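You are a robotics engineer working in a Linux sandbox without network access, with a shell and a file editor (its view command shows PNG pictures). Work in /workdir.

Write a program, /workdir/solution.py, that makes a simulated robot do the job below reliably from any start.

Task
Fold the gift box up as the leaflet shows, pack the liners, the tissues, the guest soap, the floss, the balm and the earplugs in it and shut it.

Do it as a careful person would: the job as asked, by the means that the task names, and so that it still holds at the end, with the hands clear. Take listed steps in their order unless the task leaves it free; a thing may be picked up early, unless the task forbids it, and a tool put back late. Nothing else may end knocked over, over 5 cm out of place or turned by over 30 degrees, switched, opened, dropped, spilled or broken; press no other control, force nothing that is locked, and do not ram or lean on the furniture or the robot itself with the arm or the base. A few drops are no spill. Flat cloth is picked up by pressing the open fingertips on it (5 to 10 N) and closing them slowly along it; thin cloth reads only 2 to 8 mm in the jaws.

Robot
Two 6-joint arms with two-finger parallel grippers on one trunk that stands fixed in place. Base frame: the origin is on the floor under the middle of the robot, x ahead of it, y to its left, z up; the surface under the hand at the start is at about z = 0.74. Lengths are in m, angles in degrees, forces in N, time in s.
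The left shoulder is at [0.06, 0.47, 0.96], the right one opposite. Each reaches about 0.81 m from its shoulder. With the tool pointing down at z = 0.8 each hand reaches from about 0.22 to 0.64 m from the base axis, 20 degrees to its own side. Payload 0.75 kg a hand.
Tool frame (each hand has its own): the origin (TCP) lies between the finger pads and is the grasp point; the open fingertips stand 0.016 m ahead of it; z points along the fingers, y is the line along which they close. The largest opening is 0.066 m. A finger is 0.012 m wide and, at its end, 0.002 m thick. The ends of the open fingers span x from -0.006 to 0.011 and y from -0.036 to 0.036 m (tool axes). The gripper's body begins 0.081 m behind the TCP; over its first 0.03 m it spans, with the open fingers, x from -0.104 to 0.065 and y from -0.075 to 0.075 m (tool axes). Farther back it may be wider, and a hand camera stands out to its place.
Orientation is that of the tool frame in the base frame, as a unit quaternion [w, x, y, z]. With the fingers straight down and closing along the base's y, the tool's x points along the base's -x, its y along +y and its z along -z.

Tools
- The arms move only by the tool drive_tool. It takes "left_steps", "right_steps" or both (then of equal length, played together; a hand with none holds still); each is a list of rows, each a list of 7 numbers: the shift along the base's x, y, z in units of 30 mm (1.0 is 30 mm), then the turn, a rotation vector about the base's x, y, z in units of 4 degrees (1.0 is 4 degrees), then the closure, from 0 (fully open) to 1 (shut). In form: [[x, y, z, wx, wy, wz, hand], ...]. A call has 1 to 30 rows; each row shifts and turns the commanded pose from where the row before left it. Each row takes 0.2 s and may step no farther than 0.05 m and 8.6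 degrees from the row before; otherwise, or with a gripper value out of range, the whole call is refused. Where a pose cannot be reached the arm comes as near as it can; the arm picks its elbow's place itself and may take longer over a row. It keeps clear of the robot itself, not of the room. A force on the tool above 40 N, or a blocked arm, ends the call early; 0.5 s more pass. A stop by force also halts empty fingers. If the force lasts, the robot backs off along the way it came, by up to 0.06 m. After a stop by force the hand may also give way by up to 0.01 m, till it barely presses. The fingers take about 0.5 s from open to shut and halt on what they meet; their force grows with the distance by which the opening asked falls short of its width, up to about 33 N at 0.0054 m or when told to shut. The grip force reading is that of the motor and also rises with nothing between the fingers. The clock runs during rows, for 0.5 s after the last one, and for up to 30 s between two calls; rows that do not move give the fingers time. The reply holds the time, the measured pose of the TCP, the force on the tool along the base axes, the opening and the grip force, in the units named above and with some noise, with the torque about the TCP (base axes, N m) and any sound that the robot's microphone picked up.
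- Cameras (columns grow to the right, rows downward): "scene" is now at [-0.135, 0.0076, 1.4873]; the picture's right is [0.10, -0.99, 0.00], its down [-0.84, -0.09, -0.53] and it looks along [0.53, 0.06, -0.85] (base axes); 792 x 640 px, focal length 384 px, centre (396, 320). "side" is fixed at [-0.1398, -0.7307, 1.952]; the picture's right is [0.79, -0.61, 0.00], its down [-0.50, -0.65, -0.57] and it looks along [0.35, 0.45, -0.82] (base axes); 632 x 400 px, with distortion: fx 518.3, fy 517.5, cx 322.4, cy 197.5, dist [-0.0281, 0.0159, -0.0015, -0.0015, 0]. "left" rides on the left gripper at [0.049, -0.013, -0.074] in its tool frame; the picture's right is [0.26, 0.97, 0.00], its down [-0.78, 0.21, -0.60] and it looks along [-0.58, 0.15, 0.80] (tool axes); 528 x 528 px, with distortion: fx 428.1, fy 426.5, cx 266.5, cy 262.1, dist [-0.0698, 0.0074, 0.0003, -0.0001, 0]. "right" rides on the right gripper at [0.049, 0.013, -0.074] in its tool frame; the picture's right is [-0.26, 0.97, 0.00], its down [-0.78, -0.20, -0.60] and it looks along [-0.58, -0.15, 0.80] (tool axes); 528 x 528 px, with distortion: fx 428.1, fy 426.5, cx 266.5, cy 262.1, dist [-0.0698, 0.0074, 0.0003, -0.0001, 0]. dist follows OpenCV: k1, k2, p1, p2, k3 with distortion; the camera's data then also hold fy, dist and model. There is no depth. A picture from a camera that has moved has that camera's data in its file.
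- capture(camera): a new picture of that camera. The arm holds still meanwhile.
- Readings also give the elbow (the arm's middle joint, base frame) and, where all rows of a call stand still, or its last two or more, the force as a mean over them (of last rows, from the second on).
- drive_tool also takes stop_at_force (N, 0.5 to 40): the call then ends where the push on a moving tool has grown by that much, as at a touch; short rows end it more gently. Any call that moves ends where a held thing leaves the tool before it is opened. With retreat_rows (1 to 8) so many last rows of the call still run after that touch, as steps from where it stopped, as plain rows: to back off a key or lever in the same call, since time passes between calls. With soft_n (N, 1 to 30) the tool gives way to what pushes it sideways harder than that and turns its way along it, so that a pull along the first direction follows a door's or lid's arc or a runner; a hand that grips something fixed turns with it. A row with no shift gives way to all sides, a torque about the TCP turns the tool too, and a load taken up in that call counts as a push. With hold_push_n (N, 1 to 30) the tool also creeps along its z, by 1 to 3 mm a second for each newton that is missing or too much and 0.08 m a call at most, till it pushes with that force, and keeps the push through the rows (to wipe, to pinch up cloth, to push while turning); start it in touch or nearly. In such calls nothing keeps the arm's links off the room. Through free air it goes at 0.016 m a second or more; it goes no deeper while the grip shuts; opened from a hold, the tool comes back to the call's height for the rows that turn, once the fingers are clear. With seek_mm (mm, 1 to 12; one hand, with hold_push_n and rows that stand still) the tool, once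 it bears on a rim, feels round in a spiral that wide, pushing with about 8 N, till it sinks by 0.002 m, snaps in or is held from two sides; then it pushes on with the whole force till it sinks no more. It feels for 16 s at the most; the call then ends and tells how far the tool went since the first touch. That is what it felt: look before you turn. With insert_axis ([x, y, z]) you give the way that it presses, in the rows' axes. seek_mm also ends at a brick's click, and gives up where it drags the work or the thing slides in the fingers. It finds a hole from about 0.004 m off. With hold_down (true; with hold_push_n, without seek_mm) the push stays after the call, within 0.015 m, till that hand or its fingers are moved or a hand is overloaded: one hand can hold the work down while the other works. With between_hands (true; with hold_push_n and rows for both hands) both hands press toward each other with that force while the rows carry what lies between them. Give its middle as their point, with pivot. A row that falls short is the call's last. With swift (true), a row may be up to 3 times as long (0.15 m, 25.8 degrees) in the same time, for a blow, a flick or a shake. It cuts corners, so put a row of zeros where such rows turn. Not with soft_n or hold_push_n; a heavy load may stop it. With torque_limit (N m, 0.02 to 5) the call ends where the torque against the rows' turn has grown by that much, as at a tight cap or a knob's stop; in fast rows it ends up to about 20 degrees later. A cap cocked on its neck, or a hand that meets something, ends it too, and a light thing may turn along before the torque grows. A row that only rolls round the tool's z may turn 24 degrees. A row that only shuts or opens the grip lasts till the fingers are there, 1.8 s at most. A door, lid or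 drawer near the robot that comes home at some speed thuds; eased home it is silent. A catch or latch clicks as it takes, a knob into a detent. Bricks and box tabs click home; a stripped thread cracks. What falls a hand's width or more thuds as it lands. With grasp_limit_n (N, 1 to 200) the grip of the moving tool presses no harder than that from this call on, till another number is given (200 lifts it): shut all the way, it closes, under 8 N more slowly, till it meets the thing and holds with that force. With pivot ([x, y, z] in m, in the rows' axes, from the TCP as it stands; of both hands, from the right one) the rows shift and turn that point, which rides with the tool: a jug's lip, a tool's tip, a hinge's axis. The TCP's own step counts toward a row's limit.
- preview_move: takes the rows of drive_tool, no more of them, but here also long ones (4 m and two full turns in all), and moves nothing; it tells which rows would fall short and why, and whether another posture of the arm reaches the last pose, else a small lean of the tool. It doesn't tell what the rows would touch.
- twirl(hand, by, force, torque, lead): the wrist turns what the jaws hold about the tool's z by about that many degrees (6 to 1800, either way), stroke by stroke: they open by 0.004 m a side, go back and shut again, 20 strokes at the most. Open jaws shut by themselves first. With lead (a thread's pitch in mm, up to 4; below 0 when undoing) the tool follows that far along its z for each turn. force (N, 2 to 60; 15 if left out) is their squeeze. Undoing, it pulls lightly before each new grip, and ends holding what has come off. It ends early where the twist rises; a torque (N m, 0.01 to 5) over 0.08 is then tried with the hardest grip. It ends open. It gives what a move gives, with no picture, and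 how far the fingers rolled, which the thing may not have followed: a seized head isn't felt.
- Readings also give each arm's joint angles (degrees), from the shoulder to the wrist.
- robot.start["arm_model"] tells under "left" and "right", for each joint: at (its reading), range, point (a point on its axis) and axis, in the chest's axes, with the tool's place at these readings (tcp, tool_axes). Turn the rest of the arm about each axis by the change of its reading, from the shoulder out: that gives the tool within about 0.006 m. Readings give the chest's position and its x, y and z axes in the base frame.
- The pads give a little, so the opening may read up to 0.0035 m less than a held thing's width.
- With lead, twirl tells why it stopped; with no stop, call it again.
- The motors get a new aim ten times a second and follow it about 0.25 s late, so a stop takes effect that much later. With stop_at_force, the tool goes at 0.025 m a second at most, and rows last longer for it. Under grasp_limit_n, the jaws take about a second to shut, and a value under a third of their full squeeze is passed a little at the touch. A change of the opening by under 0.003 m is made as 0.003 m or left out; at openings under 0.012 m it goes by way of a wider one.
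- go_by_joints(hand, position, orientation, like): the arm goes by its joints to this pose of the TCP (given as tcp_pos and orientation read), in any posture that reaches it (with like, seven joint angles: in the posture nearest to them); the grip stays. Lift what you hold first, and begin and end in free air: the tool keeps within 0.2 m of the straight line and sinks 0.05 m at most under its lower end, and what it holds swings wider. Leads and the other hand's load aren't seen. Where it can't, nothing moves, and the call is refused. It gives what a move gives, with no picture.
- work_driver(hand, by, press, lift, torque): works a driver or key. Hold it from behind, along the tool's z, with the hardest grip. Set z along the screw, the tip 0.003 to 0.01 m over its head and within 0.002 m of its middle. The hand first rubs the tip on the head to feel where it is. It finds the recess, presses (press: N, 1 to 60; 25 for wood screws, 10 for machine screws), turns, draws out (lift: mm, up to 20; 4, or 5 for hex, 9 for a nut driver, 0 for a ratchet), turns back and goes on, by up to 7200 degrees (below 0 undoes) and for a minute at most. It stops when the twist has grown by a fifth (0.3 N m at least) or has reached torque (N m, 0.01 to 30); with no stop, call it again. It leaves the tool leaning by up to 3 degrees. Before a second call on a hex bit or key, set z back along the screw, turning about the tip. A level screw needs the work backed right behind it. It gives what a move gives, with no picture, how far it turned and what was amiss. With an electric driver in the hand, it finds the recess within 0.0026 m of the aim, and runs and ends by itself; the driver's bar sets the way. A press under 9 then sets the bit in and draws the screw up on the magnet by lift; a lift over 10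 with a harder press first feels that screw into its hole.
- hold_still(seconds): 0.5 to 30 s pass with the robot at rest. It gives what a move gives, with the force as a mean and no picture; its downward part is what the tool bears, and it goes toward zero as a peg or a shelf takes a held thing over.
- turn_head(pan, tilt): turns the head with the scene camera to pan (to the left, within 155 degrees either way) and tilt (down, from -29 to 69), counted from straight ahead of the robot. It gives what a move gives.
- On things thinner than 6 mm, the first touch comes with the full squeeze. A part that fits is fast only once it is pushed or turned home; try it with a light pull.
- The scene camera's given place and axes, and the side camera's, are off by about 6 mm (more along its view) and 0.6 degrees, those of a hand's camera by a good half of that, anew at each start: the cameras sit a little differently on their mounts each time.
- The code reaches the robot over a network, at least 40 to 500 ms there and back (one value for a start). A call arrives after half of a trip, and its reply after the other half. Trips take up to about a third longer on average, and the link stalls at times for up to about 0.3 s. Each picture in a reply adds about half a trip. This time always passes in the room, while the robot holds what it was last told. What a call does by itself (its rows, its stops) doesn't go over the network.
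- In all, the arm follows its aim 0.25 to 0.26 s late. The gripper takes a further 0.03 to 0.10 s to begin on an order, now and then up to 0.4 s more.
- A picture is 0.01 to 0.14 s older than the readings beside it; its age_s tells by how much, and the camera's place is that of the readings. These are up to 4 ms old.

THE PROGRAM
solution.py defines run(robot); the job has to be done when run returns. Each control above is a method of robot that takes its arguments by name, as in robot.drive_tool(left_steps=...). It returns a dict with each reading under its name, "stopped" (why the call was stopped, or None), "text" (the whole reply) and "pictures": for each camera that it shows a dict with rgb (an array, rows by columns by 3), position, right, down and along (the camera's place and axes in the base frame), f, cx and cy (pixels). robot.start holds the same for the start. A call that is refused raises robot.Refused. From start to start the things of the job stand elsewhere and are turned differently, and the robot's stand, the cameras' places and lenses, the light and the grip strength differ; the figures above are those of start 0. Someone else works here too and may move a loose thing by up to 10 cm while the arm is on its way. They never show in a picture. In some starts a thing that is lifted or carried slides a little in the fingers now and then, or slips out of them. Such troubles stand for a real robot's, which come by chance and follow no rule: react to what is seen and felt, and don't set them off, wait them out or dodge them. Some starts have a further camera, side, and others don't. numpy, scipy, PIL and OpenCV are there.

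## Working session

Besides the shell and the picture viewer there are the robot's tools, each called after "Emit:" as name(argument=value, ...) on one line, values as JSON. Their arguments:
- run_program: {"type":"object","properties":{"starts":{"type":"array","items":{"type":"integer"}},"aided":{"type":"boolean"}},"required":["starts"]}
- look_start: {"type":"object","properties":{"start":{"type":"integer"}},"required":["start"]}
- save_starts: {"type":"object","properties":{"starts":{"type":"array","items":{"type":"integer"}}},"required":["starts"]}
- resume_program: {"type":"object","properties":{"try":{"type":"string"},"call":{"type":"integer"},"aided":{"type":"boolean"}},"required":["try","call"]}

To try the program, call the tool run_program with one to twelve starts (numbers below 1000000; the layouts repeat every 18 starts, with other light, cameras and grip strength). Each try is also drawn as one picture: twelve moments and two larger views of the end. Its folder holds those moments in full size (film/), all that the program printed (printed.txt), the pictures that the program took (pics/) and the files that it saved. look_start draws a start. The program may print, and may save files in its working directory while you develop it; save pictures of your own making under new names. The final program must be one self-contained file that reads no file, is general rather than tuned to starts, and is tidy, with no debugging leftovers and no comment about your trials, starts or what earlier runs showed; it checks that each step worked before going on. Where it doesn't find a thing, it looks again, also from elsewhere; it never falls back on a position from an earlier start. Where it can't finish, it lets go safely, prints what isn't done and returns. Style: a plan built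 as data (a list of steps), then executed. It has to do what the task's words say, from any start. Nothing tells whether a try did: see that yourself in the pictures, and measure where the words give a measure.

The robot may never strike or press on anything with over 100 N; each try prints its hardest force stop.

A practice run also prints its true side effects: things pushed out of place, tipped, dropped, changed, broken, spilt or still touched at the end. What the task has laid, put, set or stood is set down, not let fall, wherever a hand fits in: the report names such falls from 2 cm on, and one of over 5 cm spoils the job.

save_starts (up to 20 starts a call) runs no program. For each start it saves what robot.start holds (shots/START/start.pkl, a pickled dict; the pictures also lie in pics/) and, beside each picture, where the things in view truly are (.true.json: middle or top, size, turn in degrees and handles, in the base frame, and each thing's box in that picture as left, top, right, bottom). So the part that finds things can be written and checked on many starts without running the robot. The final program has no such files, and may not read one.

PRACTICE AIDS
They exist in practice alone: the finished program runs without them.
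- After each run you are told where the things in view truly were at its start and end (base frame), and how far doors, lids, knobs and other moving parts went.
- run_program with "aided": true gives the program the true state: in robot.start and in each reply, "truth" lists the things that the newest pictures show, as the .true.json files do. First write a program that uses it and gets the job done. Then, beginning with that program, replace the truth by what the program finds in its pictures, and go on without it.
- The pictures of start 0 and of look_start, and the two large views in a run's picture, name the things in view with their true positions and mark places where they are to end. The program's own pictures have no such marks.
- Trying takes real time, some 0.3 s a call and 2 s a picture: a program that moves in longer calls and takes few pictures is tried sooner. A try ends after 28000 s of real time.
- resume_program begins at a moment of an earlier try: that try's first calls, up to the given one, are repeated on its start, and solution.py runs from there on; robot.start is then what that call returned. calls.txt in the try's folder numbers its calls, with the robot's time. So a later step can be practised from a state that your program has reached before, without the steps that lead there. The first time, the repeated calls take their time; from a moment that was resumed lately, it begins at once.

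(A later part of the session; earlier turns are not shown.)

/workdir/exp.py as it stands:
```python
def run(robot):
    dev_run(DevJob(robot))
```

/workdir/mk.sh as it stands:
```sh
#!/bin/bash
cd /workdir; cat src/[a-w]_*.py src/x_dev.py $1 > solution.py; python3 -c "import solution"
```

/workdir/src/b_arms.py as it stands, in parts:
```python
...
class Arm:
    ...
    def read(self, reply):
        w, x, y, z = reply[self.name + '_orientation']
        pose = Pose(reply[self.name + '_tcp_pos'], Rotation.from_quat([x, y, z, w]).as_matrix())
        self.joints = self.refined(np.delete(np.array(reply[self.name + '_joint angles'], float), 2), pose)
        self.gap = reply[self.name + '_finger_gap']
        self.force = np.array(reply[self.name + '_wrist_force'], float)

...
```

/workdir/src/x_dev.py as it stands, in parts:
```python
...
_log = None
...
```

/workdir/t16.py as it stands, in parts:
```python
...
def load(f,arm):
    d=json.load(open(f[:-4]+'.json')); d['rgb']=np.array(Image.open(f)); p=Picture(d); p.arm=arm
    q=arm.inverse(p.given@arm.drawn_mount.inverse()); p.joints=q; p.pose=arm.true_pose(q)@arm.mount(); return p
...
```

Emit:
run_program(starts=[0,9,12,5], aided=true)

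```text
start 0: the program crashed; ended at 0 s after 0 calls; force stops 0; side effects: none; picture: runs/079_start0/film.png
truly, at the start (base frame, m): gift box middle [0.419, -0.243, 0.741], turned 168.0 degrees; liners middle [0.346, 0.209, 0.757], turned -12.0 degrees; gift box inside top [0.418, -0.245, 0.743], turned 168.0 degrees; tissues middle [0.406, 0.116, 0.757], turned -8.0 degrees; guest soap middle [0.329, 0.133, 0.754], turned -16.0 degrees; floss middle [0.498, 0.176, 0.752], turned -107.0 degrees; balm middle [0.422, 0.192, 0.753], turned -92.0 degrees; earplugs middle [0.482, 0.1, 0.756], turned -10.0 degrees; gift box front wall middle [0.44, -0.144, 0.741], turned to -0.0 degrees (shut 90.0, open 0.0); gift box wall top middle [0.446, -0.116, 0.741], turned to -0.0 degrees (shut 90.0, open 0.0); gift box right front ear middle [0.317, -0.116, 0.741], turned to -0.0 degrees (shut 90.0, open 0.0); gift box inner wall middle [0.452, -0.089, 0.741], turned to -0.0 degrees (shut 90.0, open 0.0); gift box right side middle [0.295, -0.217, 0.741], turned to 0.0 degrees (shut 90.0, open 0.0); goods tray middle [0.414, 0.154, 0.746], turned -102.0 degrees; gift box left front ear middle [0.564, -0.17, 0.741], turned to -0.0 degrees (shut 90.0, open 0.0); gift box left side middle [0.542, -0.27, 0.741], turned to 0.0 degrees (shut 90.0, open 0.0)
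truly, at the end (base frame, m): gift box middle [0.419, -0.243, 0.741], turned 168.0 degrees; liners middle [0.346, 0.209, 0.757], turned -12.0 degrees; gift box inside top [0.418, -0.245, 0.743], turned 168.0 degrees; tissues middle [0.406, 0.116, 0.757], turned -8.0 degrees; guest soap middle [0.329, 0.133, 0.754], turned -16.0 degrees; floss middle [0.498, 0.176, 0.752], turned -107.0 degrees; balm middle [0.422, 0.192, 0.753], turned -92.0 degrees; earplugs middle [0.482, 0.1, 0.756], turned -10.0 degrees; gift box front wall middle [0.44, -0.144, 0.741], turned to -0.0 degrees (shut 90.0, open 0.0); gift box wall top middle [0.446, -0.116, 0.741], turned to -0.0 degrees (shut 90.0, open 0.0); gift box right front ear middle [0.317, -0.116, 0.741], turned to -0.0 degrees (shut 90.0, open 0.0); gift box inner wall middle [0.452, -0.089, 0.741], turned to -0.0 degrees (shut 90.0, open 0.0); gift box right side middle [0.295, -0.217, 0.741], turned to 0.0 degrees (shut 90.0, open 0.0); goods tray middle [0.414, 0.154, 0.746], turned -102.0 degrees; gift box left front ear middle [0.564, -0.17, 0.741], turned to -0.0 degrees (shut 90.0, open 0.0); gift box left side middle [0.542, -0.27, 0.741], turned to 0.0 degrees (shut 90.0, open 0.0)
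truly, parts that move: gift box front wall turns from 90 (shut) to 0 (open) degrees: -0 at the start, -0 to -0 on the way, -0 at the end; gift box wall top turns from 90 (shut) to 0 (open) degrees: -0 at the start, -0 to -0 on the way, -0 at the end; gift box right front ear turns from 90 (shut) to 0 (open) degrees: -0 at the start, -0 to -0 on the way, -0 at the end; gift box inner wall turns from 90 (shut) to 0 (open) degrees: -0 at the start, -0 to -0 on the way, -0 at the end; gift box right side turns from 90 (shut) to 0 (open) degrees: 0 at the start, 0 to 0 on the way, 0 at the end; gift box left front ear turns from 90 (shut) to 0 (open) degrees: -0 at the start, -0 to -0 on the way, -0 at the end; gift box left side turns from 90 (shut) to 0 (open) degrees: 0 at the start, 0 to 0 on the way, 0 at the end
Traceback (most recent call last):
  File "solution.py", line 1597, in run
    dev_run(DevJob(robot))
    ~~~~~~~^^^^^^^^^^^^^^^
  File "solution.py", line 1593, in dev_run
    log('== %d %s (#%d)' % (i, step.words, job.robot.n)); job.save('s%02d' % i)
    ~~~^^^^^^^^^^^^^^^^^^^^^^^^^^^^^^^^^^^^^^^^^^^^^^^^^
  File "solution.py", line 1448, in log
    print(*a, file=_log, flush=True)
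    ~~~~~^^^^^^^^^^^^^^^^^^^^^^^^^^^
TypeError: log() got an unexpected keyword argument 'file'

start 9: the program crashed; ended at 0 s after 0 calls; force stops 0; side effects: none; picture: runs/079_start9/film.png
truly, at the start (base frame, m): gift box middle [0.34, -0.287, 0.741], turned -166.0 degrees; liners middle [0.429, 0.174, 0.757], turned -105.0 degrees; gift box inside top [0.34, -0.289, 0.743], turned -166.0 degrees; tissues middle [0.333, 0.118, 0.757], turned -101.0 degrees; guest soap middle [0.353, 0.194, 0.754], turned -109.0 degrees; floss middle [0.389, 0.023, 0.752], turned 160.0 degrees; balm middle [0.409, 0.098, 0.753], turned 175.0 degrees; earplugs middle [0.313, 0.043, 0.756], turned -103.0 degrees; goods tray middle [0.371, 0.108, 0.746], turned 165.0 degrees; gift box front wall middle [0.315, -0.188, 0.741], turned to -0.0 degrees (shut 90.0, open 0.0); gift box wall top middle [0.308, -0.161, 0.741], turned to -0.0 degrees (shut 90.0, open 0.0); gift box inner wall middle [0.301, -0.134, 0.741], turned to -0.0 degrees (shut 90.0, open 0.0); gift box left front ear middle [0.437, -0.157, 0.741], turned to -0.0 degrees (shut 90.0, open 0.0); gift box left side middle [0.463, -0.256, 0.741], turned to 0.0 degrees (shut 90.0, open 0.0); gift box back wall middle [0.365, -0.386, 0.741], turned to -0.0 degrees (shut 90.0, open 0.0); gift box right side middle [0.217, -0.318, 0.741], turned to 0.0 degrees (shut 90.0, open 0.0)
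truly, at the end (base frame, m): gift box middle [0.34, -0.287, 0.741], turned -166.0 degrees; liners middle [0.429, 0.174, 0.757], turned -105.0 degrees; gift box inside top [0.34, -0.289, 0.743], turned -166.0 degrees; tissues middle [0.333, 0.118, 0.757], turned -101.0 degrees; guest soap middle [0.353, 0.194, 0.754], turned -109.0 degrees; floss middle [0.389, 0.023, 0.752], turned 160.0 degrees; balm middle [0.409, 0.098, 0.753], turned 175.0 degrees; earplugs middle [0.313, 0.043, 0.756], turned -103.0 degrees; goods tray middle [0.371, 0.108, 0.746], turned 165.0 degrees; gift box front wall middle [0.315, -0.188, 0.741], turned to -0.0 degrees (shut 90.0, open 0.0); gift box wall top middle [0.308, -0.161, 0.741], turned to -0.0 degrees (shut 90.0, open 0.0); gift box inner wall middle [0.301, -0.134, 0.741], turned to -0.0 degrees (shut 90.0, open 0.0); gift box left front ear middle [0.437, -0.157, 0.741], turned to -0.0 degrees (shut 90.0, open 0.0); gift box left side middle [0.463, -0.256, 0.741], turned to 0.0 degrees (shut 90.0, open 0.0); gift box back wall middle [0.365, -0.386, 0.741], turned to -0.0 degrees (shut 90.0, open 0.0); gift box right side middle [0.217, -0.318, 0.741], turned to 0.0 degrees (shut 90.0, open 0.0)
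truly, parts that move: gift box front wall turns from 90 (shut) to 0 (open) degrees: -0 at the start, -0 to -0 on the way, -0 at the end; gift box wall top turns from 90 (shut) to 0 (open) degrees: -0 at the start, -0 to -0 on the way, -0 at the end; gift box inner wall turns from 90 (shut) to 0 (open) degrees: -0 at the start, -0 to -0 on the way, -0 at the end; gift box left front ear turns from 90 (shut) to 0 (open) degrees: -0 at the start, -0 to -0 on the way, -0 at the end; gift box left side turns from 90 (shut) to 0 (open) degrees: 0 at the start, 0 to 0 on the way, 0 at the end; gift box back wall turns from 90 (shut) to 0 (open) degrees: -0 at the start, -0 to -0 on the way, -0 at the end; gift box right side turns from 90 (shut) to 0 (open) degrees: 0 at the start, 0 to 0 on the way, 0 at the end
Traceback (most recent call last):
  File "solution.py", line 1597, in run
    dev_run(DevJob(robot))
    ~~~~~~~^^^^^^^^^^^^^^^
  File "solution.py", line 1593, in dev_run
    log('== %d %s (#%d)' % (i, step.words, job.robot.n)); job.save('s%02d' % i)
    ~~~^^^^^^^^^^^^^^^^^^^^^^^^^^^^^^^^^^^^^^^^^^^^^^^^^
  File "solution.py", line 1448, in log
    print(*a, file=_log, flush=True)
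    ~~~~~^^^^^^^^^^^^^^^^^^^^^^^^^^^
TypeError: log() got an unexpected keyword argument 'file'

start 12: the program crashed; ended at 0 s after 0 calls; force stops 0; side effects: none; picture: runs/079_start12/film.png
truly, at the start (base frame, m): gift box middle [0.392, -0.092, 0.741], turned 175.0 degrees; liners middle [0.408, 0.285, 0.757], turned -23.0 degrees; gift box inside top [0.392, -0.093, 0.743], turned 175.0 degrees; tissues middle [0.45, 0.183, 0.757], turned -19.0 degrees; guest soap middle [0.377, 0.213, 0.754], turned -27.0 degrees; floss middle [0.552, 0.224, 0.752], turned -118.0 degrees; balm middle [0.48, 0.255, 0.753], turned -103.0 degrees; earplugs middle [0.521, 0.153, 0.756], turned -21.0 degrees; gift box front wall middle [0.401, 0.01, 0.741], turned to -0.0 degrees (shut 90.0, open 0.0); gift box right side middle [0.266, -0.08, 0.741], turned to 0.0 degrees (shut 90.0, open 0.0); gift box wall top middle [0.404, 0.038, 0.741], turned to -0.0 degrees (shut 90.0, open 0.0); gift box right front ear middle [0.276, 0.022, 0.741], turned to -0.0 degrees (shut 90.0, open 0.0); gift box inner wall middle [0.407, 0.066, 0.741], turned to -0.0 degrees (shut 90.0, open 0.0); gift box back wall middle [0.383, -0.193, 0.741], turned to -0.0 degrees (shut 90.0, open 0.0); gift box right back ear middle [0.257, -0.181, 0.741], turned to 0.0 degrees (shut 90.0, open 0.0); gift box left side middle [0.518, -0.103, 0.741], turned to 0.0 degrees (shut 90.0, open 0.0)
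truly, at the end (base frame, m): gift box middle [0.392, -0.092, 0.741], turned 175.0 degrees; liners middle [0.408, 0.285, 0.757], turned -23.0 degrees; gift box inside top [0.392, -0.093, 0.743], turned 175.0 degrees; tissues middle [0.45, 0.183, 0.757], turned -19.0 degrees; guest soap middle [0.377, 0.213, 0.754], turned -27.0 degrees; floss middle [0.552, 0.224, 0.752], turned -118.0 degrees; balm middle [0.48, 0.255, 0.753], turned -103.0 degrees; earplugs middle [0.521, 0.153, 0.756], turned -21.0 degrees; gift box front wall middle [0.401, 0.01, 0.741], turned to -0.0 degrees (shut 90.0, open 0.0); gift box right side middle [0.266, -0.08, 0.741], turned to 0.0 degrees (shut 90.0, open 0.0); gift box wall top middle [0.404, 0.038, 0.741], turned to -0.0 degrees (shut 90.0, open 0.0); gift box right front ear middle [0.276, 0.022, 0.741], turned to -0.0 degrees (shut 90.0, open 0.0); gift box inner wall middle [0.407, 0.066, 0.741], turned to -0.0 degrees (shut 90.0, open 0.0); gift box back wall middle [0.383, -0.193, 0.741], turned to -0.0 degrees (shut 90.0, open 0.0); gift box right back ear middle [0.257, -0.181, 0.741], turned to 0.0 degrees (shut 90.0, open 0.0); gift box left side middle [0.518, -0.103, 0.741], turned to 0.0 degrees (shut 90.0, open 0.0)
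truly, parts that move: gift box front wall turns from 90 (shut) to 0 (open) degrees: -0 at the start, -0 to -0 on the way, -0 at the end; gift box right side turns from 90 (shut) to 0 (open) degrees: 0 at the start, 0 to 0 on the way, 0 at the end; gift box wall top turns from 90 (shut) to 0 (open) degrees: -0 at the start, -0 to -0 on the way, -0 at the end; gift box right front ear turns from 90 (shut) to 0 (open) degrees: -0 at the start, -0 to -0 on the way, -0 at the end; gift box inner wall turns from 90 (shut) to 0 (open) degrees: -0 at the start, -0 to -0 on the way, -0 at the end; gift box back wall turns from 90 (shut) to 0 (open) degrees: -0 at the start, -0 to -0 on the way, -0 at the end; gift box right back ear turns from 90 (shut) to 0 (open) degrees: 0 at the start, 0 to 0 on the way, 0 at the end; gift box left side turns from 90 (shut) to 0 (open) degrees: 0 at the start, 0 to 0 on the way, 0 at the end
Traceback (most recent call last):
  File "solution.py", line 1597, in run
    dev_run(DevJob(robot))
    ~~~~~~~^^^^^^^^^^^^^^^
  File "solution.py", line 1593, in dev_run
    log('== %d %s (#%d)' % (i, step.words, job.robot.n)); job.save('s%02d' % i)
    ~~~^^^^^^^^^^^^^^^^^^^^^^^^^^^^^^^^^^^^^^^^^^^^^^^^^
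  File "solution.py", line 1448, in log
    print(*a, file=_log, flush=True)
    ~~~~~^^^^^^^^^^^^^^^^^^^^^^^^^^^
TypeError: log() got an unexpected keyword argument 'file'

start 5: the program crashed; ended at 0 s after 0 calls; force stops 0; side effects: none; picture: runs/079_start5/film.png
truly, at the start (base frame, m): gift box middle [0.36, -0.082, 0.741], turned -143.0 degrees; liners middle [0.464, 0.232, 0.757], turned 167.0 degrees; gift box inside top [0.361, -0.083, 0.743], turned -143.0 degrees; tissues middle [0.404, 0.325, 0.757], turned 171.0 degrees; guest soap middle [0.48, 0.308, 0.754], turned 163.0 degrees; floss middle [0.311, 0.266, 0.752], turned 72.0 degrees; balm middle [0.387, 0.249, 0.753], turned 87.0 degrees; earplugs middle [0.328, 0.342, 0.756], turned 169.0 degrees; goods tray middle [0.396, 0.287, 0.746], turned 77.0 degrees; gift box front wall middle [0.299, 0.0, 0.741], turned to -0.0 degrees (shut 90.0, open 0.0); gift box wall top middle [0.282, 0.023, 0.741], turned to -0.0 degrees (shut 90.0, open 0.0); gift box inner wall middle [0.266, 0.045, 0.741], turned to -0.0 degrees (shut 90.0, open 0.0); gift box right front ear middle [0.198, -0.075, 0.741], turned to -0.0 degrees (shut 90.0, open 0.0); gift box right side middle [0.259, -0.157, 0.741], turned to 0.0 degrees (shut 90.0, open 0.0); gift box left front ear middle [0.4, 0.076, 0.741], turned to -0.0 degrees (shut 90.0, open 0.0); gift box left side middle [0.462, -0.006, 0.741], turned to 0.0 degrees (shut 90.0, open 0.0)
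truly, at the end (base frame, m): gift box middle [0.36, -0.082, 0.741], turned -143.0 degrees; liners middle [0.464, 0.232, 0.757], turned 167.0 degrees; gift box inside top [0.361, -0.083, 0.743], turned -143.0 degrees; tissues middle [0.404, 0.325, 0.757], turned 171.0 degrees; guest soap middle [0.48, 0.308, 0.754], turned 163.0 degrees; floss middle [0.311, 0.266, 0.752], turned 72.0 degrees; balm middle [0.387, 0.249, 0.753], turned 87.0 degrees; earplugs middle [0.328, 0.342, 0.756], turned 169.0 degrees; goods tray middle [0.396, 0.287, 0.746], turned 77.0 degrees; gift box front wall middle [0.299, 0.0, 0.741], turned to -0.0 degrees (shut 90.0, open 0.0); gift box wall top middle [0.282, 0.023, 0.741], turned to -0.0 degrees (shut 90.0, open 0.0); gift box inner wall middle [0.266, 0.045, 0.741], turned to -0.0 degrees (shut 90.0, open 0.0); gift box right front ear middle [0.198, -0.075, 0.741], turned to -0.0 degrees (shut 90.0, open 0.0); gift box right side middle [0.259, -0.157, 0.741], turned to 0.0 degrees (shut 90.0, open 0.0); gift box left front ear middle [0.4, 0.076, 0.741], turned to -0.0 degrees (shut 90.0, open 0.0); gift box left side middle [0.462, -0.006, 0.741], turned to 0.0 degrees (shut 90.0, open 0.0)
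truly, parts that move: gift box front wall turns from 90 (shut) to 0 (open) degrees: -0 at the start, -0 to -0 on the way, -0 at the end; gift box wall top turns from 90 (shut) to 0 (open) degrees: -0 at the start, -0 to -0 on the way, -0 at the end; gift box inner wall turns from 90 (shut) to 0 (open) degrees: -0 at the start, -0 to -0 on the way, -0 at the end; gift box right front ear turns from 90 (shut) to 0 (open) degrees: -0 at the start, -0 to -0 on the way, -0 at the end; gift box right side turns from 90 (shut) to 0 (open) degrees: 0 at the start, 0 to 0 on the way, 0 at the end; gift box left front ear turns from 90 (shut) to 0 (open) degrees: -0 at the start, -0 to -0 on the way, -0 at the end; gift box left side turns from 90 (shut) to 0 (open) degrees: 0 at the start, 0 to 0 on the way, 0 at the end
Traceback (most recent call last):
  File "solution.py", line 1597, in run
    dev_run(DevJob(robot))
    ~~~~~~~^^^^^^^^^^^^^^^
  File "solution.py", line 1593, in dev_run
    log('== %d %s (#%d)' % (i, step.words, job.robot.n)); job.save('s%02d' % i)
    ~~~^^^^^^^^^^^^^^^^^^^^^^^^^^^^^^^^^^^^^^^^^^^^^^^^^
  File "solution.py", line 1448, in log
    print(*a, file=_log, flush=True)
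    ~~~~~^^^^^^^^^^^^^^^^^^^^^^^^^^^
TypeError: log() got an unexpected keyword argument 'file'
```

```bash
cd /workdir; python3 - <<'E'
s=open('src/x_dev.py').read()
s=s.replace("    print(*a, file=_log, flush=True)","    _log.write(' '.join(map(str, a)) + '\\n'); _log.flush()")
open('src/x_dev.py','w').write(s)
E
rm -rf runs/079*; ./mk.sh exp.py
```

```text
(no output)
```

Emit:
run_program(starts=[0,9,12,5], aided=true)

```text
start 0: the program ran to its end; ended at 557 s after 264 calls; force stops 0; side effects: none; picture: runs/080_start0/film.png
truly, at the start (base frame, m): gift box middle [0.419, -0.243, 0.741], turned 168.0 degrees; liners middle [0.346, 0.209, 0.757], turned -12.0 degrees; gift box inside top [0.418, -0.245, 0.743], turned 168.0 degrees; tissues middle [0.406, 0.116, 0.757], turned -8.0 degrees; guest soap middle [0.329, 0.133, 0.754], turned -16.0 degrees; floss middle [0.498, 0.176, 0.752], turned -107.0 degrees; balm middle [0.422, 0.192, 0.753], turned -92.0 degrees; earplugs middle [0.482, 0.1, 0.756], turned -10.0 degrees; gift box front wall middle [0.44, -0.144, 0.741], turned to -0.0 degrees (shut 90.0, open 0.0); gift box wall top middle [0.446, -0.116, 0.741], turned to -0.0 degrees (shut 90.0, open 0.0); gift box right front ear middle [0.317, -0.116, 0.741], turned to -0.0 degrees (shut 90.0, open 0.0); gift box inner wall middle [0.452, -0.089, 0.741], turned to -0.0 degrees (shut 90.0, open 0.0); gift box right side middle [0.295, -0.217, 0.741], turned to 0.0 degrees (shut 90.0, open 0.0); goods tray middle [0.414, 0.154, 0.746], turned -102.0 degrees; gift box left front ear middle [0.564, -0.17, 0.741], turned to -0.0 degrees (shut 90.0, open 0.0); gift box left side middle [0.542, -0.27, 0.741], turned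 to 0.0 degrees (shut 90.0, open 0.0)
truly, at the end (base frame, m): gift box middle [0.402, -0.228, 0.742], turned 176.0 degrees; liners middle [0.346, 0.209, 0.757], turned -12.0 degrees; gift box inside top [0.402, -0.23, 0.743], turned 176.0 degrees; tissues middle [0.406, 0.116, 0.757], turned -8.0 degrees; guest soap middle [0.329, 0.133, 0.754], turned -16.0 degrees; floss middle [0.498, 0.176, 0.752], turned -107.0 degrees; balm middle [0.422, 0.192, 0.753], turned -92.0 degrees; earplugs middle [0.482, 0.1, 0.756], turned -10.0 degrees; gift box inner wall middle [0.414, -0.07, 0.742], turned to -0.0 degrees (shut 90.0, open 0.0); gift box left back ear middle [0.503, -0.337, 0.766], turned to -6.7 degrees (shut 90.0, open 0.0); gift box right front ear middle [0.284, -0.116, 0.742], turned to 1.1 degrees (shut 90.0, open 0.0); gift box wall top middle [0.412, -0.098, 0.742], turned to 0.5 degrees (shut 90.0, open 0.0); gift box front wall middle [0.41, -0.126, 0.741], turned to 0.0 degrees (shut 90.0, open 0.0); gift box left lid wing middle [0.503, -0.437, 0.742], turned to 0.0 degrees (shut 90.0, open 0.0); gift box lid middle [0.388, -0.426, 0.742], turned to 0.1 degrees (shut 90.0, open 0.0); gift box back wall middle [0.395, -0.329, 0.742], turned to -0.1 degrees (shut 90.0, open 0.0)
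truly, parts that move: gift box front wall turns from 90 (shut) to 0 (open) degrees: -0 at the start, -0.1 to 0.3 on the way, 0 at the end; gift box wall top turns from 90 (shut) to 0 (open) degrees: -0 at the start, -0 to 0.5 on the way, 0.5 at the end; gift box right front ear turns from 90 (shut) to 0 (open) degrees: -0 at the start, -0 to 1.3 on the way, 1.1 at the end; gift box inner wall turns from 90 (shut) to 0 (open) degrees: -0 at the start, -0 to -0 on the way, -0 at the end; gift box right side turns from 90 (shut) to 0 (open) degrees: 0 at the start, 0 to 0.5 on the way, 0 at the end; gift box left front ear turns from 90 (shut) to 0 (open) degrees: -0 at the start, -6.4 to -0 on the way, -6.4 at the end; gift box left side turns from 90 (shut) to 0 (open) degrees: 0 at the start, 0 to 138.5 on the way, 81.5 at the end; gift box lid turns from 90 (shut) to 0 (open) degrees: 0 at the start, -0.2 to 0.1 on the way, 0.1 at the end

start 9: the program ran to its end; ended at 403 s after 192 calls; force stops 0; side effects: none; picture: runs/080_start9/film.png
truly, at the start (base frame, m): gift box middle [0.34, -0.287, 0.741], turned -166.0 degrees; liners middle [0.429, 0.174, 0.757], turned -105.0 degrees; gift box inside top [0.34, -0.289, 0.743], turned -166.0 degrees; tissues middle [0.333, 0.118, 0.757], turned -101.0 degrees; guest soap middle [0.353, 0.194, 0.754], turned -109.0 degrees; floss middle [0.389, 0.023, 0.752], turned 160.0 degrees; balm middle [0.409, 0.098, 0.753], turned 175.0 degrees; earplugs middle [0.313, 0.043, 0.756], turned -103.0 degrees; goods tray middle [0.371, 0.108, 0.746], turned 165.0 degrees; gift box front wall middle [0.315, -0.188, 0.741], turned to -0.0 degrees (shut 90.0, open 0.0); gift box wall top middle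 [0.308, -0.161, 0.741], turned to -0.0 degrees (shut 90.0, open 0.0); gift box inner wall middle [0.301, -0.134, 0.741], turned to -0.0 degrees (shut 90.0, open 0.0); gift box left front ear middle [0.437, -0.157, 0.741], turned to -0.0 degrees (shut 90.0, open 0.0); gift box left side middle [0.463, -0.256, 0.741], turned to 0.0 degrees (shut 90.0, open 0.0); gift box back wall middle [0.365, -0.386, 0.741], turned to -0.0 degrees (shut 90.0, open 0.0); gift box right side middle [0.217, -0.318, 0.741], turned to 0.0 degrees (shut 90.0, open 0.0)
truly, at the end (base frame, m): gift box middle [0.392, -0.212, 0.742], turned -179.0 degrees; liners middle [0.427, 0.177, 0.757], turned -105.0 degrees; gift box inside top [0.392, -0.214, 0.743], turned -179.0 degrees; tissues middle [0.332, 0.121, 0.757], turned -101.0 degrees; guest soap middle [0.352, 0.197, 0.754], turned -109.0 degrees; floss middle [0.388, 0.026, 0.752], turned 160.0 degrees; balm middle [0.408, 0.102, 0.753], turned 175.0 degrees; earplugs middle [0.312, 0.046, 0.756], turned -103.0 degrees; gift box inner wall middle [0.389, -0.054, 0.742], turned to 0.1 degrees (shut 90.0, open 0.0); gift box wall top middle [0.389, -0.082, 0.742], turned to 0.0 degrees (shut 90.0, open 0.0); gift box left back ear middle [0.503, -0.311, 0.766], turned to -8.5 degrees (shut 90.0, open 0.0); gift box right front ear middle [0.263, -0.112, 0.742], turned to 1.0 degrees (shut 90.0, open 0.0); gift box front wall middle [0.39, -0.11, 0.741], turned to -0.0 degrees (shut 90.0, open 0.0); gift box left lid wing middle [0.511, -0.411, 0.742], turned to 0.3 degrees (shut 90.0, open 0.0); gift box lid middle [0.395, -0.41, 0.741], turned to -0.0 degrees (shut 90.0, open 0.0); goods tray middle [0.37, 0.113, 0.746], turned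 165.0 degrees
truly, parts that move: gift box front wall turns from 90 (shut) to 0 (open) degrees: -0 at the start, -0.1 to 0.2 on the way, -0 at the end; gift box wall top turns from 90 (shut) to 0 (open) degrees: -0 at the start, -0 to 0.6 on the way, 0 at the end; gift box inner wall turns from 90 (shut) to 0 (open) degrees: -0 at the start, -0 to 0.1 on the way, 0.1 at the end; gift box left front ear turns from 90 (shut) to 0 (open) degrees: -0 at the start, -8.4 to 1.3 on the way, -8.4 at the end; gift box left side turns from 90 (shut) to 0 (open) degrees: 0 at the start, 0 to 139.9 on the way, 81.9 at the end; gift box back wall turns from 90 (shut) to 0 (open) degrees: -0 at the start, -0 to 0.1 on the way, -0 at the end; gift box right side turns from 90 (shut) to 0 (open) degrees: 0 at the start, 0 to 0.5 on the way, 0.5 at the end; gift box lid turns from 90 (shut) to 0 (open) degrees: 0 at the start, 0 to 0.2 on the way, -0 at the end

start 12: the program ran to its end; ended at 676 s after 259 calls; force stops 3, the hardest at 40 N; side effects: none; picture: runs/080_start12/film.png
truly, at the start (base frame, m): gift box middle [0.392, -0.092, 0.741], turned 175.0 degrees; liners middle [0.408, 0.285, 0.757], turned -23.0 degrees; gift box inside top [0.392, -0.093, 0.743], turned 175.0 degrees; tissues middle [0.45, 0.183, 0.757], turned -19.0 degrees; guest soap middle [0.377, 0.213, 0.754], turned -27.0 degrees; floss middle [0.552, 0.224, 0.752], turned -118.0 degrees; balm middle [0.48, 0.255, 0.753], turned -103.0 degrees; earplugs middle [0.521, 0.153, 0.756], turned -21.0 degrees; gift box front wall middle [0.401, 0.01, 0.741], turned to -0.0 degrees (shut 90.0, open 0.0); gift box right side middle [0.266, -0.08, 0.741], turned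 to 0.0 degrees (shut 90.0, open 0.0); gift box wall top middle [0.404, 0.038, 0.741], turned to -0.0 degrees (shut 90.0, open 0.0); gift box right front ear middle [0.276, 0.022, 0.741], turned to -0.0 degrees (shut 90.0, open 0.0); gift box inner wall middle [0.407, 0.066, 0.741], turned to -0.0 degrees (shut 90.0, open 0.0); gift box back wall middle [0.383, -0.193, 0.741], turned to -0.0 degrees (shut 90.0, open 0.0); gift box right back ear middle [0.257, -0.181, 0.741], turned to 0.0 degrees (shut 90.0, open 0.0); gift box left side middle [0.518, -0.103, 0.741], turned to 0.0 degrees (shut 90.0, open 0.0)
truly, at the end (base frame, m): gift box middle [0.336, -0.127, 0.742], turned -178.0 degrees; liners middle [0.408, 0.285, 0.757], turned -23.0 degrees; gift box inside top [0.336, -0.129, 0.743], turned -178.0 degrees; tissues middle [0.45, 0.183, 0.757], turned -19.0 degrees; guest soap middle [0.377, 0.213, 0.754], turned -27.0 degrees; floss middle [0.552, 0.224, 0.752], turned -118.0 degrees; balm middle [0.48, 0.255, 0.753], turned -103.0 degrees; earplugs middle [0.521, 0.153, 0.756], turned -21.0 degrees; gift box inner wall middle [0.333, -0.043, 0.8], turned to 37.2 degrees (shut 90.0, open 0.0); gift box wall top middle [0.333, -0.021, 0.784], turned to 59.8 degrees (shut 90.0, open 0.0); gift box left back ear middle [0.416, -0.197, 0.77], turned to 91.5 degrees (shut 90.0, open 0.0); gift box right front ear middle [0.257, -0.057, 0.771], turned to 90.5 degrees (shut 90.0, open 0.0); gift box front wall middle [0.333, -0.035, 0.761], turned to 51.4 degrees (shut 90.0, open 0.0); gift box left lid wing middle [0.459, -0.325, 0.742], turned to 0.1 degrees (shut 90.0, open 0.0); gift box lid middle [0.342, -0.325, 0.742], turned to -0.0 degrees (shut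 90.0, open 0.0); gift box back wall middle [0.339, -0.229, 0.742], turned to -0.0 degrees (shut 90.0, open 0.0)
truly, parts that move: gift box front wall turns from 90 (shut) to 0 (open) degrees: -0 at the start, -0.9 to 91.6 on the way, 51.4 at the end; gift box right side turns from 90 (shut) to 0 (open) degrees: 0 at the start, 0 to 135.6 on the way, 81.1 at the end; gift box wall top turns from 90 (shut) to 0 (open) degrees: -0 at the start, -0.2 to 116.2 on the way, 59.8 at the end; gift box right front ear turns from 90 (shut) to 0 (open) degrees: -0 at the start, -6 to 126.5 on the way, 90.5 at the end; gift box inner wall turns from 90 (shut) to 0 (open) degrees: -0 at the start, -0 to 54.5 on the way, 37.2 at the end; gift box back wall turns from 90 (shut) to 0 (open) degrees: -0 at the start, -1.6 to 1.2 on the way, -0 at the end; gift box right back ear turns from 90 (shut) to 0 (open) degrees: 0 at the start, -6.1 to 116 on the way, 90.9 at the end; gift box left side turns from 90 (shut) to 0 (open) degrees: 0 at the start, 0 to 139.5 on the way, 81.7 at the end

start 5: the program ran to its end; ended at 241 s after 132 calls; force stops 0; side effects: none; picture: runs/080_start5/film.png
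truly, at the start (base frame, m): gift box middle [0.36, -0.082, 0.741], turned -143.0 degrees; liners middle [0.464, 0.232, 0.757], turned 167.0 degrees; gift box inside top [0.361, -0.083, 0.743], turned -143.0 degrees; tissues middle [0.404, 0.325, 0.757], turned 171.0 degrees; guest soap middle [0.48, 0.308, 0.754], turned 163.0 degrees; floss middle [0.311, 0.266, 0.752], turned 72.0 degrees; balm middle [0.387, 0.249, 0.753], turned 87.0 degrees; earplugs middle [0.328, 0.342, 0.756], turned 169.0 degrees; goods tray middle [0.396, 0.287, 0.746], turned 77.0 degrees; gift box front wall middle [0.299, 0.0, 0.741], turned to -0.0 degrees (shut 90.0, open 0.0); gift box wall top middle [0.282, 0.023, 0.741], turned to -0.0 degrees (shut 90.0, open 0.0); gift box inner wall middle [0.266, 0.045, 0.741], turned to -0.0 degrees (shut 90.0, open 0.0); gift box right front ear middle [0.198, -0.075, 0.741], turned to -0.0 degrees (shut 90.0, open 0.0); gift box right side middle [0.259, -0.157, 0.741], turned to 0.0 degrees (shut 90.0, open 0.0); gift box left front ear middle [0.4, 0.076, 0.741], turned to -0.0 degrees (shut 90.0, open 0.0); gift box left side middle [0.462, -0.006, 0.741], turned to 0.0 degrees (shut 90.0, open 0.0)
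truly, at the end (base frame, m): gift box middle [0.327, -0.226, 0.741], turned -155.0 degrees; liners middle [0.464, 0.232, 0.757], turned 167.0 degrees; gift box inside top [0.327, -0.228, 0.743], turned -155.0 degrees; tissues middle [0.404, 0.325, 0.757], turned 171.0 degrees; guest soap middle [0.48, 0.308, 0.754], turned 163.0 degrees; floss middle [0.311, 0.266, 0.752], turned 72.0 degrees; balm middle [0.387, 0.249, 0.753], turned 87.0 degrees; earplugs middle [0.328, 0.342, 0.756], turned 169.0 degrees; gift box inner wall middle [0.26, -0.083, 0.742], turned to 0.0 degrees (shut 90.0, open 0.0); gift box wall top middle [0.272, -0.108, 0.742], turned to 0.0 degrees (shut 90.0, open 0.0); gift box lid middle [0.41, -0.406, 0.741], turned to 0.0 degrees (shut 90.0, open 0.0); gift box back wall middle [0.37, -0.318, 0.741], turned to -0.0 degrees (shut 90.0, open 0.0); gift box front wall middle [0.284, -0.134, 0.742], turned to 0.0 degrees (shut 90.0, open 0.0); gift box right lid wing middle [0.306, -0.458, 0.742], turned to 0.1 degrees (shut 90.0, open 0.0); gift box lid flap middle [0.449, -0.489, 0.741], turned to 0.0 degrees (shut 90.0, open 0.0); gift box right back ear middle [0.255, -0.371, 0.742], turned to 0.2 degrees (shut 90.0, open 0.0)
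truly, parts that move: gift box front wall turns from 90 (shut) to 0 (open) degrees: -0 at the start, -0 to 0.1 on the way, 0 at the end; gift box wall top turns from 90 (shut) to 0 (open) degrees: -0 at the start, -0 to -0 on the way, 0 at the end; gift box inner wall turns from 90 (shut) to 0 (open) degrees: -0 at the start, -0 to -0 on the way, 0 at the end; gift box right front ear turns from 90 (shut) to 0 (open) degrees: -0 at the start, -0 to -0 on the way, -0 at the end; gift box right side turns from 90 (shut) to 0 (open) degrees: 0 at the start, 0 to 0.2 on the way, 0.2 at the end; gift box left front ear turns from 90 (shut) to 0 (open) degrees: -0 at the start, -0 to -0 on the way, 0 at the end; gift box left side turns from 90 (shut) to 0 (open) degrees: 0 at the start, 0 to 0.2 on the way, 0.2 at the end; gift box right lid wing turns from 90 (shut) to 0 (open) degrees: 0 at the start, 0 to 0.1 on the way, 0.1 at the end
```

```bash
cd /workdir; ./lg 4 | cut -c1-210
```

```text
######## /workdir/runs/080_start0
== 0 find the box and the tray (#0)
== 1 lift the far side off the table (#36)
  see #45 t77 [ 355.3 -233.3] -8.2   err [-0.3  0.5 -0.3] [-1.2 -1.7 -0.9]
  see #54 t94 [ 336.8 -229.1] -6.6   err [-0.4  0.6  0.2] [ 0.3 -2.1  0.5]
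  see #63 t110 [ 333.1 -230.8] -6.1   err [-0.7  1.2  0.2] [-0.7 -1.5 -0.5]
  see #74 t143 [ 331.1 -226.9] -6.4 side+ 1  err [-1.4  2.5 -0.7] [ 0.1 -1.5  0.1]
  see #83 t160 [ 329.3 -229.6] -6.4 side+ 1  err [-1.2  0.9 -1.5] [-0.7 -2.5 -1.3]
  see #92 t177 [ 329.9 -228.9] -6.3 side+ 1  err [-0.  -0.3 -1.2] [-0.1 -1.4 -0.8]
  see #101 t194 [ 329.6 -230.9] -6.5 side+ 1  err [-1.1  1.4 -0.9] [ 0.3 -1.2 -0.2]
  see #112 t226 [ 327.2 -226.9] -6.8 side+ 20  err [-0.6  0.8 -1.5] [ 0.7 -0.7  0.7]
== 2 fold the far side up (#112)
  see #121 t243 [ 331.8 -228.8] -6.6 side+ 20  err [-0.7  1.4 -2.7] [ 2.  -0.5 -0.1]
  see #130 t260 [ 330.  -229.9] -6.7 side+ 20  err [ 0.2  1.  -1.5] [ 0.3 -1.  -0.4]
  see #139 t276 [ 331.  -229.6] -6.7 side+ 20  err [-0.5  1.3 -2.2] [ 0.9 -0.5 -0.7]
  see #151 t312 [ 328. -228.] -7.5 side+ 82 be+ -7 fe- 1 fe+ -6  err [-1.   0.4  4.7] [ 1.  -1.5  0.3]
== 3 lift the near side off the table (#151)
  see #160 t330 [ 406.1 -226.9] -6.6 side+ 82 be+ -7 fe+ -6  err [-0.6  1.1 -0.6] [ 1.3 -2.1  0. ]
  see #169 t347 [ 405.7 -227.9] -6.8 side+ 82 be+ -7 fe+ -6  err [-1.1  0.7 -0.6] [ 1.8 -1.7  0.2]
  see #178 t365 [ 405.1 -228.8] -6.6 side+ 82 be+ -7 fe+ -6  err [-0.3  0.7 -1.2] [ 1.3 -1.6  0.7]
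  see #190 t396 [ 406.9 -228.6] -5.5 fe+ -6 side+ 82 fe- 1 be+ -7  err [-0.  -1.6  6.1] [ 1.4 -1.9  1. ]
  see #199 t413 [ 404.3 -230.1] -5.5 side+ 82 be+ -7 fe+ -6 fe- 1  err [ 0.8 -0.5 -0.1] [ 1.5 -2.4  1. ]
  see #208 t430 [ 404.1 -229.9] -5.6 side+ 82 be+ -7 fe+ -6 fe- 1  err [ 1.   0.3 -0.1] [ 1.6 -1.4  1. ]
  see #217 t447 [ 404.1 -230.2] -5.6 side+ 82 be+ -7 fe+ -6 fe- 1  err [ 1.4  0.3 -0.5] [ 1.4 -2.3  0.7]
  see #227 t476 [ 404.8 -229.1] -4.6 fe+ -6 side+ 82 fe- 1 be+ -7  err [ 1.3 -1.   5.2] [ 1.  -2.5  1.5]
  see #236 t493 [ 403.3 -229.7] -4.7 side+ 82 be+ -7 fe+ -6 fe- 1  err [1.3 0.  0.5] [ 1.5 -2.7  2. ]
  see #245 t510 [ 403.3 -229.6] -4.7 side+ 82 be+ -7 fe+ -6 fe- 1  err [1.8 0.4 1.1] [ 0.6 -2.1  1.8]
  see #254 t527 [ 403.3 -229.7] -4.7 side+ 82 be+ -7 fe+ -6 fe- 1  err [1.9 1.3 1.4] [ 1.  -2.3  2.7]
  see #264 t556 [ 402.3 -227.7] -4.2 fe+ -6 side+ 82 fe- 1 be+ -7  err [ 2.1 -0.3  7. ] [ 1.7 -2.1  3.8]
GAVE UP
######## /workdir/runs/080_start12
== 0 find the box and the tray (#0)
== 1 lift the far side off the table (#36)
  see #45 t87 [ 337.7 -216.7] -4.2   err [-2.8  0.1 -0.5] [-0.8 -1.1  0.1]
  see #54 t105 [ 329.7 -230.7] -2.5   err [ 0.6 -1.1 -1.1] [-0.2 -0.7 -2.7]
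  see #65 t139 [ 329.7 -225.7] -2.7 side+ 18  err [-1.5  0.7  0.6] [-1.7 -0.9  0.7]
== 2 fold the far side up (#65)
  see #77 t177 [ 325.7 -222.1] -3.7 side+ 83 be+ -9 fe+ -9  err [-0.3  0.7  6.8] [-1.7 -0.9 -0.6]
== 3 lift the near side off the table (#77)
  see #86 t196 [ 404.3 -226. ] -3.0 side+ 83 be+ -9 fe+ -9  err [-2.2 -0.2 -1.1] [-0.4 -1.1 -2.2]
  see #96 t226 [ 406.  -225.7] -1.7 side- 7 fe+ -9 fe- 1 side+ 83 be+ -9  err [-0.6  0.6  5.5] [-2.   0.5 -0.7]
== 4 fold the near side up (#96)
  see #108 t265 [ 408.1 -222.9] -0.7 side- 82 fe+ -9 be- -6 fe- -6 side+ 83 be+ -9  err [-0.9 -3.2  5.1] [-0.6  0.1 -0.6]
== 5 fold the far back ear in (#108)
  see #117 t284 [ 374.9 -226.5] 0.7 side- 82 side+ 82 be- -6 be+ -9 fe- -6  err [-0.2 -1.1 -0.6] [-0.   0.6 -0.3]
  see #130 t318 [ 375.7 -222.5] 0.7 be+ 91 fe- -6 side+ 78 side- 82  err [ 0.6 -0.8 -0.6] [-2.8 -1.1  0.3]
== 6 fold the near back ear in (#130)
  see #143 t354 [ 374.6 -218.9] 1.0 be- 91 fe+ -9 side- 76 fe- -6 be+ 91  err [-0.3  0.4  1.8] [-1.8 -0.3 -1.8]
== 7 fold the far front ear in (#143)
  see #156 t399 [ 369.1 -219. ] -0.7 fe+ 90 fe- -6 side+ 82 side- 76 be+ 91  err [-1.1 -1.9 -0.7] [-3.2 -0.5 -0.9]
== 8 fold the near front ear in (#156)
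  see #170 t446 [ 369.8 -216.9] 0.1 fe- 90 side- 78 fe+ 90 be- 91 side+ 82 be+ 91  err [-0.5 -1.9  1.6] [-0.1 -0.9 -0.9]
== 9 bend the front wall up (#170)
  see #184 t492 [ 367.9 -219.5] 1.0 side+ 84 be+ 89 fe+ 89 front 29 rim 1 be- 91 fe- 89  err [-1.2 -1.  -0.3] [-0.1  0.3 -3.1]
== 10 fold the wall top over (#184)
  see #193 t517 [ 368.  -226.5] 1.8 inner 1 rim 62 front 12 fe- 89 fe+ 89 side- 78 side+ 84 be- 91 be+ 89  err [-1.7  0.2 -0.3] [-1.   0.1 -0.9]
== 11 press the inner wall down till its tabs click (#193)
  see #202 t538 [ 340.  -137.6] 2.3 be- 91 side- 78 fe- 89 be+ 89 side+ 83 fe+ 89 front 16 inner 1 rim 61  err [-1.9 -2.6 -1.3] [ 0.1  0.8 -0.8]
  see #211 t555 [ 329.8 -131.8] 1.8 be- 91 be+ 89 side- 78 side+ 83 fe- 89 fe+ 89 front 16 inner 1 rim 61  err [-1.7 -2.9 -1.5] [-0.1  1.3 -1.4]
   #216 drive_tool: stopped in row 17 (left hand): the force on the tool passed its limit at 40 N (the readings are from after the stop); the commanded pose is now the measured one
press the inner wall down till its tabs click: an arm was stopped: stopped in row 17 (left hand): the force on the tool passed its limit at 40 N (the readings are from after the stop); the commanded pose is now
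  see #227 t595 [ 332.3 -132. ] 1.7 inner 13 rim 63 be- 92 be+ 92 front 47 fe- 90 fe+ 90 STALE ['flap', 'side+', 'side-', 'wing-'] err [-0.3  0.6  0.7] [-0.2 -0.7  1.3]
   #232 drive_tool: stopped in row 18 (left hand): the force on the tool passed its limit at 40 N (the readings are from after the stop); the commanded pose is now the measured one
press the inner wall down till its tabs click: an arm was stopped: stopped in row 18 (left hand): the force on the tool passed its limit at 40 N (the readings are from after the stop); the commanded pose is now
  see #243 t634 [ 334.1 -130.9] 1.5 inner 20 rim 62 be- 92 be+ 92 front 51 fe- 90 fe+ 90 STALE ['flap', 'side+', 'side-', 'wing-'] err [-0.3  2.4  0.5] [-0.3  0.2  1.5]
   #248 drive_tool: stopped in row 22 (left hand): the force on the tool passed its limit at 40 N (the readings are from after the stop); the commanded pose is now the measured one
press the inner wall down till its tabs click: an arm was stopped: stopped in row 22 (left hand): the force on the tool passed its limit at 40 N (the readings are from after the stop); the commanded pose is now
  see #259 t675 [ 336.  -127.1] 1.7 inner 37 be- 91 be+ 92 rim 60 fe- 90 front 51 side- 81 STALE ['flap', 'side+', 'front ear+', 'wing-'] err [-0.1  0.9  0.5] [ 0.1 -1.2  1.2]
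GAVE UP
######## /workdir/runs/080_start5
== 0 find the box and the tray (#0)
== 1 lift the far side off the table (#36)
  see #45 t88 [ 324. -202.] 31.0   err [ 0.7  1.8 -0.2] [-1.  -0.2 -0.6]
  see #54 t107 [ 314.9 -223.7] 28.9   err [-1.8 -0.3 -2.1] [-0.  -2.2 -1. ]
  see #63 t125 [ 320.  -224.1] 28.2   err [-0.7  1.4 -1.3] [-1.9 -0.6 -0.8]
lift the far side off the table: the box does not slide
  see #68 t127 [ 320.1 -224.2] 28.2  STALE ['side+', 'back ear+', 'wing+', 'side-', 'front ear-'] err [-0.1  1.4 -1.1] [0.7 0.2 0. ]
  see #77 t146 [ 316.8 -228.8] 27.7   err [-0.4  0.6 -2.2] [ 0.2 -3.4 -1.6]
  see #86 t164 [ 329.5 -224.9] 26.1   err [-1.6  0.7 -1.1] [-0.8  1.4 -1.3]
  see #95 t182 [ 325.2 -227.7] 25.6   err [-2.1  1.   0.3] [-0.2  2.4 -0.8]
lift the far side off the table: the box does not slide
  see #100 t184 [ 325.2 -227.7] 25.6  STALE ['side+', 'back ear+', 'wing+', 'side-', 'front ear-'] err [-0.2  0.9  0.9] [ 0.7  2.9 -0. ]
  see #109 t202 [ 322.9 -228.7] 25.5   err [-2.6  2.5 -0.7] [-0.1  1.3 -1.8]
  see #118 t221 [ 327.6 -224.9] 25.2   err [-1.9  0.4  0.1] [-0.6  2.5 -0.8]
  see #127 t239 [ 326.8 -225.8] 24.9   err [ 0.5 -0.4  0.2] [-1.3  2.4  0.9]
lift the far side off the table: the box does not slide
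  see #132 t241 [ 326.8 -225.8] 24.9  STALE ['side+', 'back ear+', 'wing+', 'side-', 'front ear-'] err [ 0.6  0.3 -0.7] [-0.3  4.   0.7]
GAVE UP
######## /workdir/runs/080_start9
== 0 find the box and the tray (#0)
== 1 lift the far side off the table (#36)
  see #45 t78 [ 335.1 -237.7] 8.7   err [-0.1  1.5 -0.5] [ 0.3 -1.5 -0.4]
  see #54 t94 [ 328.9 -231.7] 7.9   err [ 0.3 -1.  -0.3] [ 0.6 -1.3 -1.7]
  see #63 t111 [ 322.9 -230.8] 7.9   err [-0.4  0.6  0.2] [-1.5 -1.6  0.3]
  see #73 t137 [ 319.2 -227.9] 6.3 fe- 1 fe+ 1  err [-1.1  1.2  1.9] [-2.  -1.  -0.8]
  see #82 t153 [ 324.  -228.8] 5.7 fe+ 1 fe- 1  err [-0.3 -1.8 -0.3] [-1.7  0.1 -1. ]
  see #91 t169 [ 324.9 -228.6] 5.6 fe+ 1 fe- 1  err [ 2.3 -0.7  0.3] [-1.  -1.3  1.9]
  see #100 t185 [ 325.1 -228.6] 5.5 fe+ 1 fe- 1  err [ 0.4 -1.1 -0.4] [-1.  -1.2  0. ]
  see #110 t212 [ 322.1 -226.2] 4.6 side+ 3 fe- 1 fe+ 1  err [-0.4  0.4  0.3] [-2.2 -0.9  1.3]
  see #119 t227 [ 325.2 -228.2] 4.1 side+ 3 fe+ 1 fe- 1  err [ 0.3 -0.2 -1.9] [-2.1 -0.2  0.6]
  see #128 t243 [ 324.9 -229.7] 3.9 side+ 3 fe+ 1 fe- 1  err [-0.2 -0.1 -0.5] [-1.7  0.   0.4]
  see #138 t269 [ 323.  -227.7] 3.5 side+ 22 fe- 1 fe+ 1  err [-1.8  1.8  0.8] [-2.4 -0.5  2.2]
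== 2 fold the far side up (#138)
  see #149 t303 [ 320.6 -224. ] 2.7 side+ 83 rim 1 be+ -9 fe+ -8 fe- 1  err [-0.1 -2.9  4.8] [-4.2 -0.6  0.9]
== 3 lift the near side off the table (#149)
  see #158 t320 [ 401.8 -228.8] -0.2 side+ 82 be+ -9 fe+ -8  err [-0.9 -0.5  0.2] [-4.1 -0.   1. ]
  see #168 t347 [ 400.2 -225.6] 0.2 fe+ -8 side+ 82 fe- 1 be+ -8  err [ 0.4 -1.   5.5] [-3.7 -0.6  0.8]
  see #178 t374 [ 398.8 -223.2] 0.3 fe+ -8 fe- 1 side+ 82 be+ -8  err [ 1.5  0.3 -3.6] [-4.5 -1.4  1.6]
lift the near side off the table: an arm was stopped: right hand out of reach, approached as far as the arm can: row 6 (row 6: the arm would meet the robot's body; short by 0.004 m and 0.0 degrees)
  see #192 t402 [ 391.7 -211.8] 1.0 fe+ -8 fe- 1 side+ 82 be+ -8 STALE ['back', 'flap', 'wing-'] err [-0.8 -1.  -1.3] [-0.4 -1.7 -0.9]
GAVE UP
```

```bash
cd /workdir; ls -l --time-style=full-iso runs/080_start12 | awk '{print $7,$9}' | sort | sed -n '1,4p;$p'; for s in 0 9 12 5; do ls -ld --time-style=full-iso runs/080_start$s/log.txt runs/080_start$s/film.png runs/080_start$s/solution.py| awk '{print $7,$9}'; done; sed -n '1,6p;36,66p' runs/080_start12/calls.txt | tr '\n' ';'; python3 - <<'E'
import pickle,cv2,numpy as np,glob
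ims=[]
for n in (77,170,193,211):
    d=pickle.load(open(f'/workdir/runs/080_start12/see_{n:03d}.pkl','rb'))
    row=[]
    for p in d['pics']:
        im=cv2.imdecode(np.frombuffer(p['png'],np.uint8),1)[...,::-1]
        im=cv2.rotate(im,cv2.ROTATE_180) if p['arm'] else im[150:450,340:640]
        row.append(cv2.resize(im,(400,400),interpolation=cv2.INTER_AREA if p['arm'] else cv2.INTER_CUBIC))
    ims.append(np.hstack(row))
cv2.imwrite('/workdir/v/a.png',np.vstack(ims))
E
```

```text
 
00:00:00.000000000 calls.txt
00:00:00.000000000 film.png
23:11:20.065631121 solution.py
23:30:29.151743082 film
00:00:00.000000000 runs/080_start0/film.png
23:25:45.895731135 runs/080_start0/log.txt
23:11:21.908073628 runs/080_start0/solution.py
00:00:00.000000000 runs/080_start9/film.png
23:22:05.044845215 runs/080_start9/log.txt
23:11:21.613142857 runs/080_start9/solution.py
00:00:00.000000000 runs/080_start12/film.png
23:29:40.283881567 runs/080_start12/log.txt
23:11:20.065631121 runs/080_start12/solution.py
00:00:00.000000000 runs/080_start5/film.png
23:18:13.081401532 runs/080_start5/log.txt
23:11:19.858238742 runs/080_start5/solution.py
1 2.1 s go_by_joints;2 3.4 s go_by_joints;3 4.7 s turn_head;4 5.0 s capture;5 9.3 s drive_tool;6 9.6 s capture;36 69.1 s capture;37 71.1 s drive_tool;38 76.4 s drive_tool;39 81.0 s drive_tool;40 83.0 s drive_tool;41 83.2 s capture;42 86.8 s drive_tool;43 87.1 s capture;44 87.5 s capture;45 88.0 s capture;46 91.3 s drive_tool;47 97.0 s drive_tool;48 98.8 s drive_tool;49 100.8 s drive_tool;50 101.1 s capture;51 104.8 s drive_tool;52 105.0 s capture;53 105.5 s capture;54 105.9 s capture;55 113.0 s drive_tool;56 115.2 s drive_tool;57 121.5 s drive_tool;58 124.7 s drive_tool;59 129.1 s drive_tool;60 131.5 s drive_tool;61 131.8 s capture;62 138.6 s drive_tool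;63 138.8 s capture;64 139.3 s capture;65 139.8 s capture;66 144.5 s drive_tool;
```

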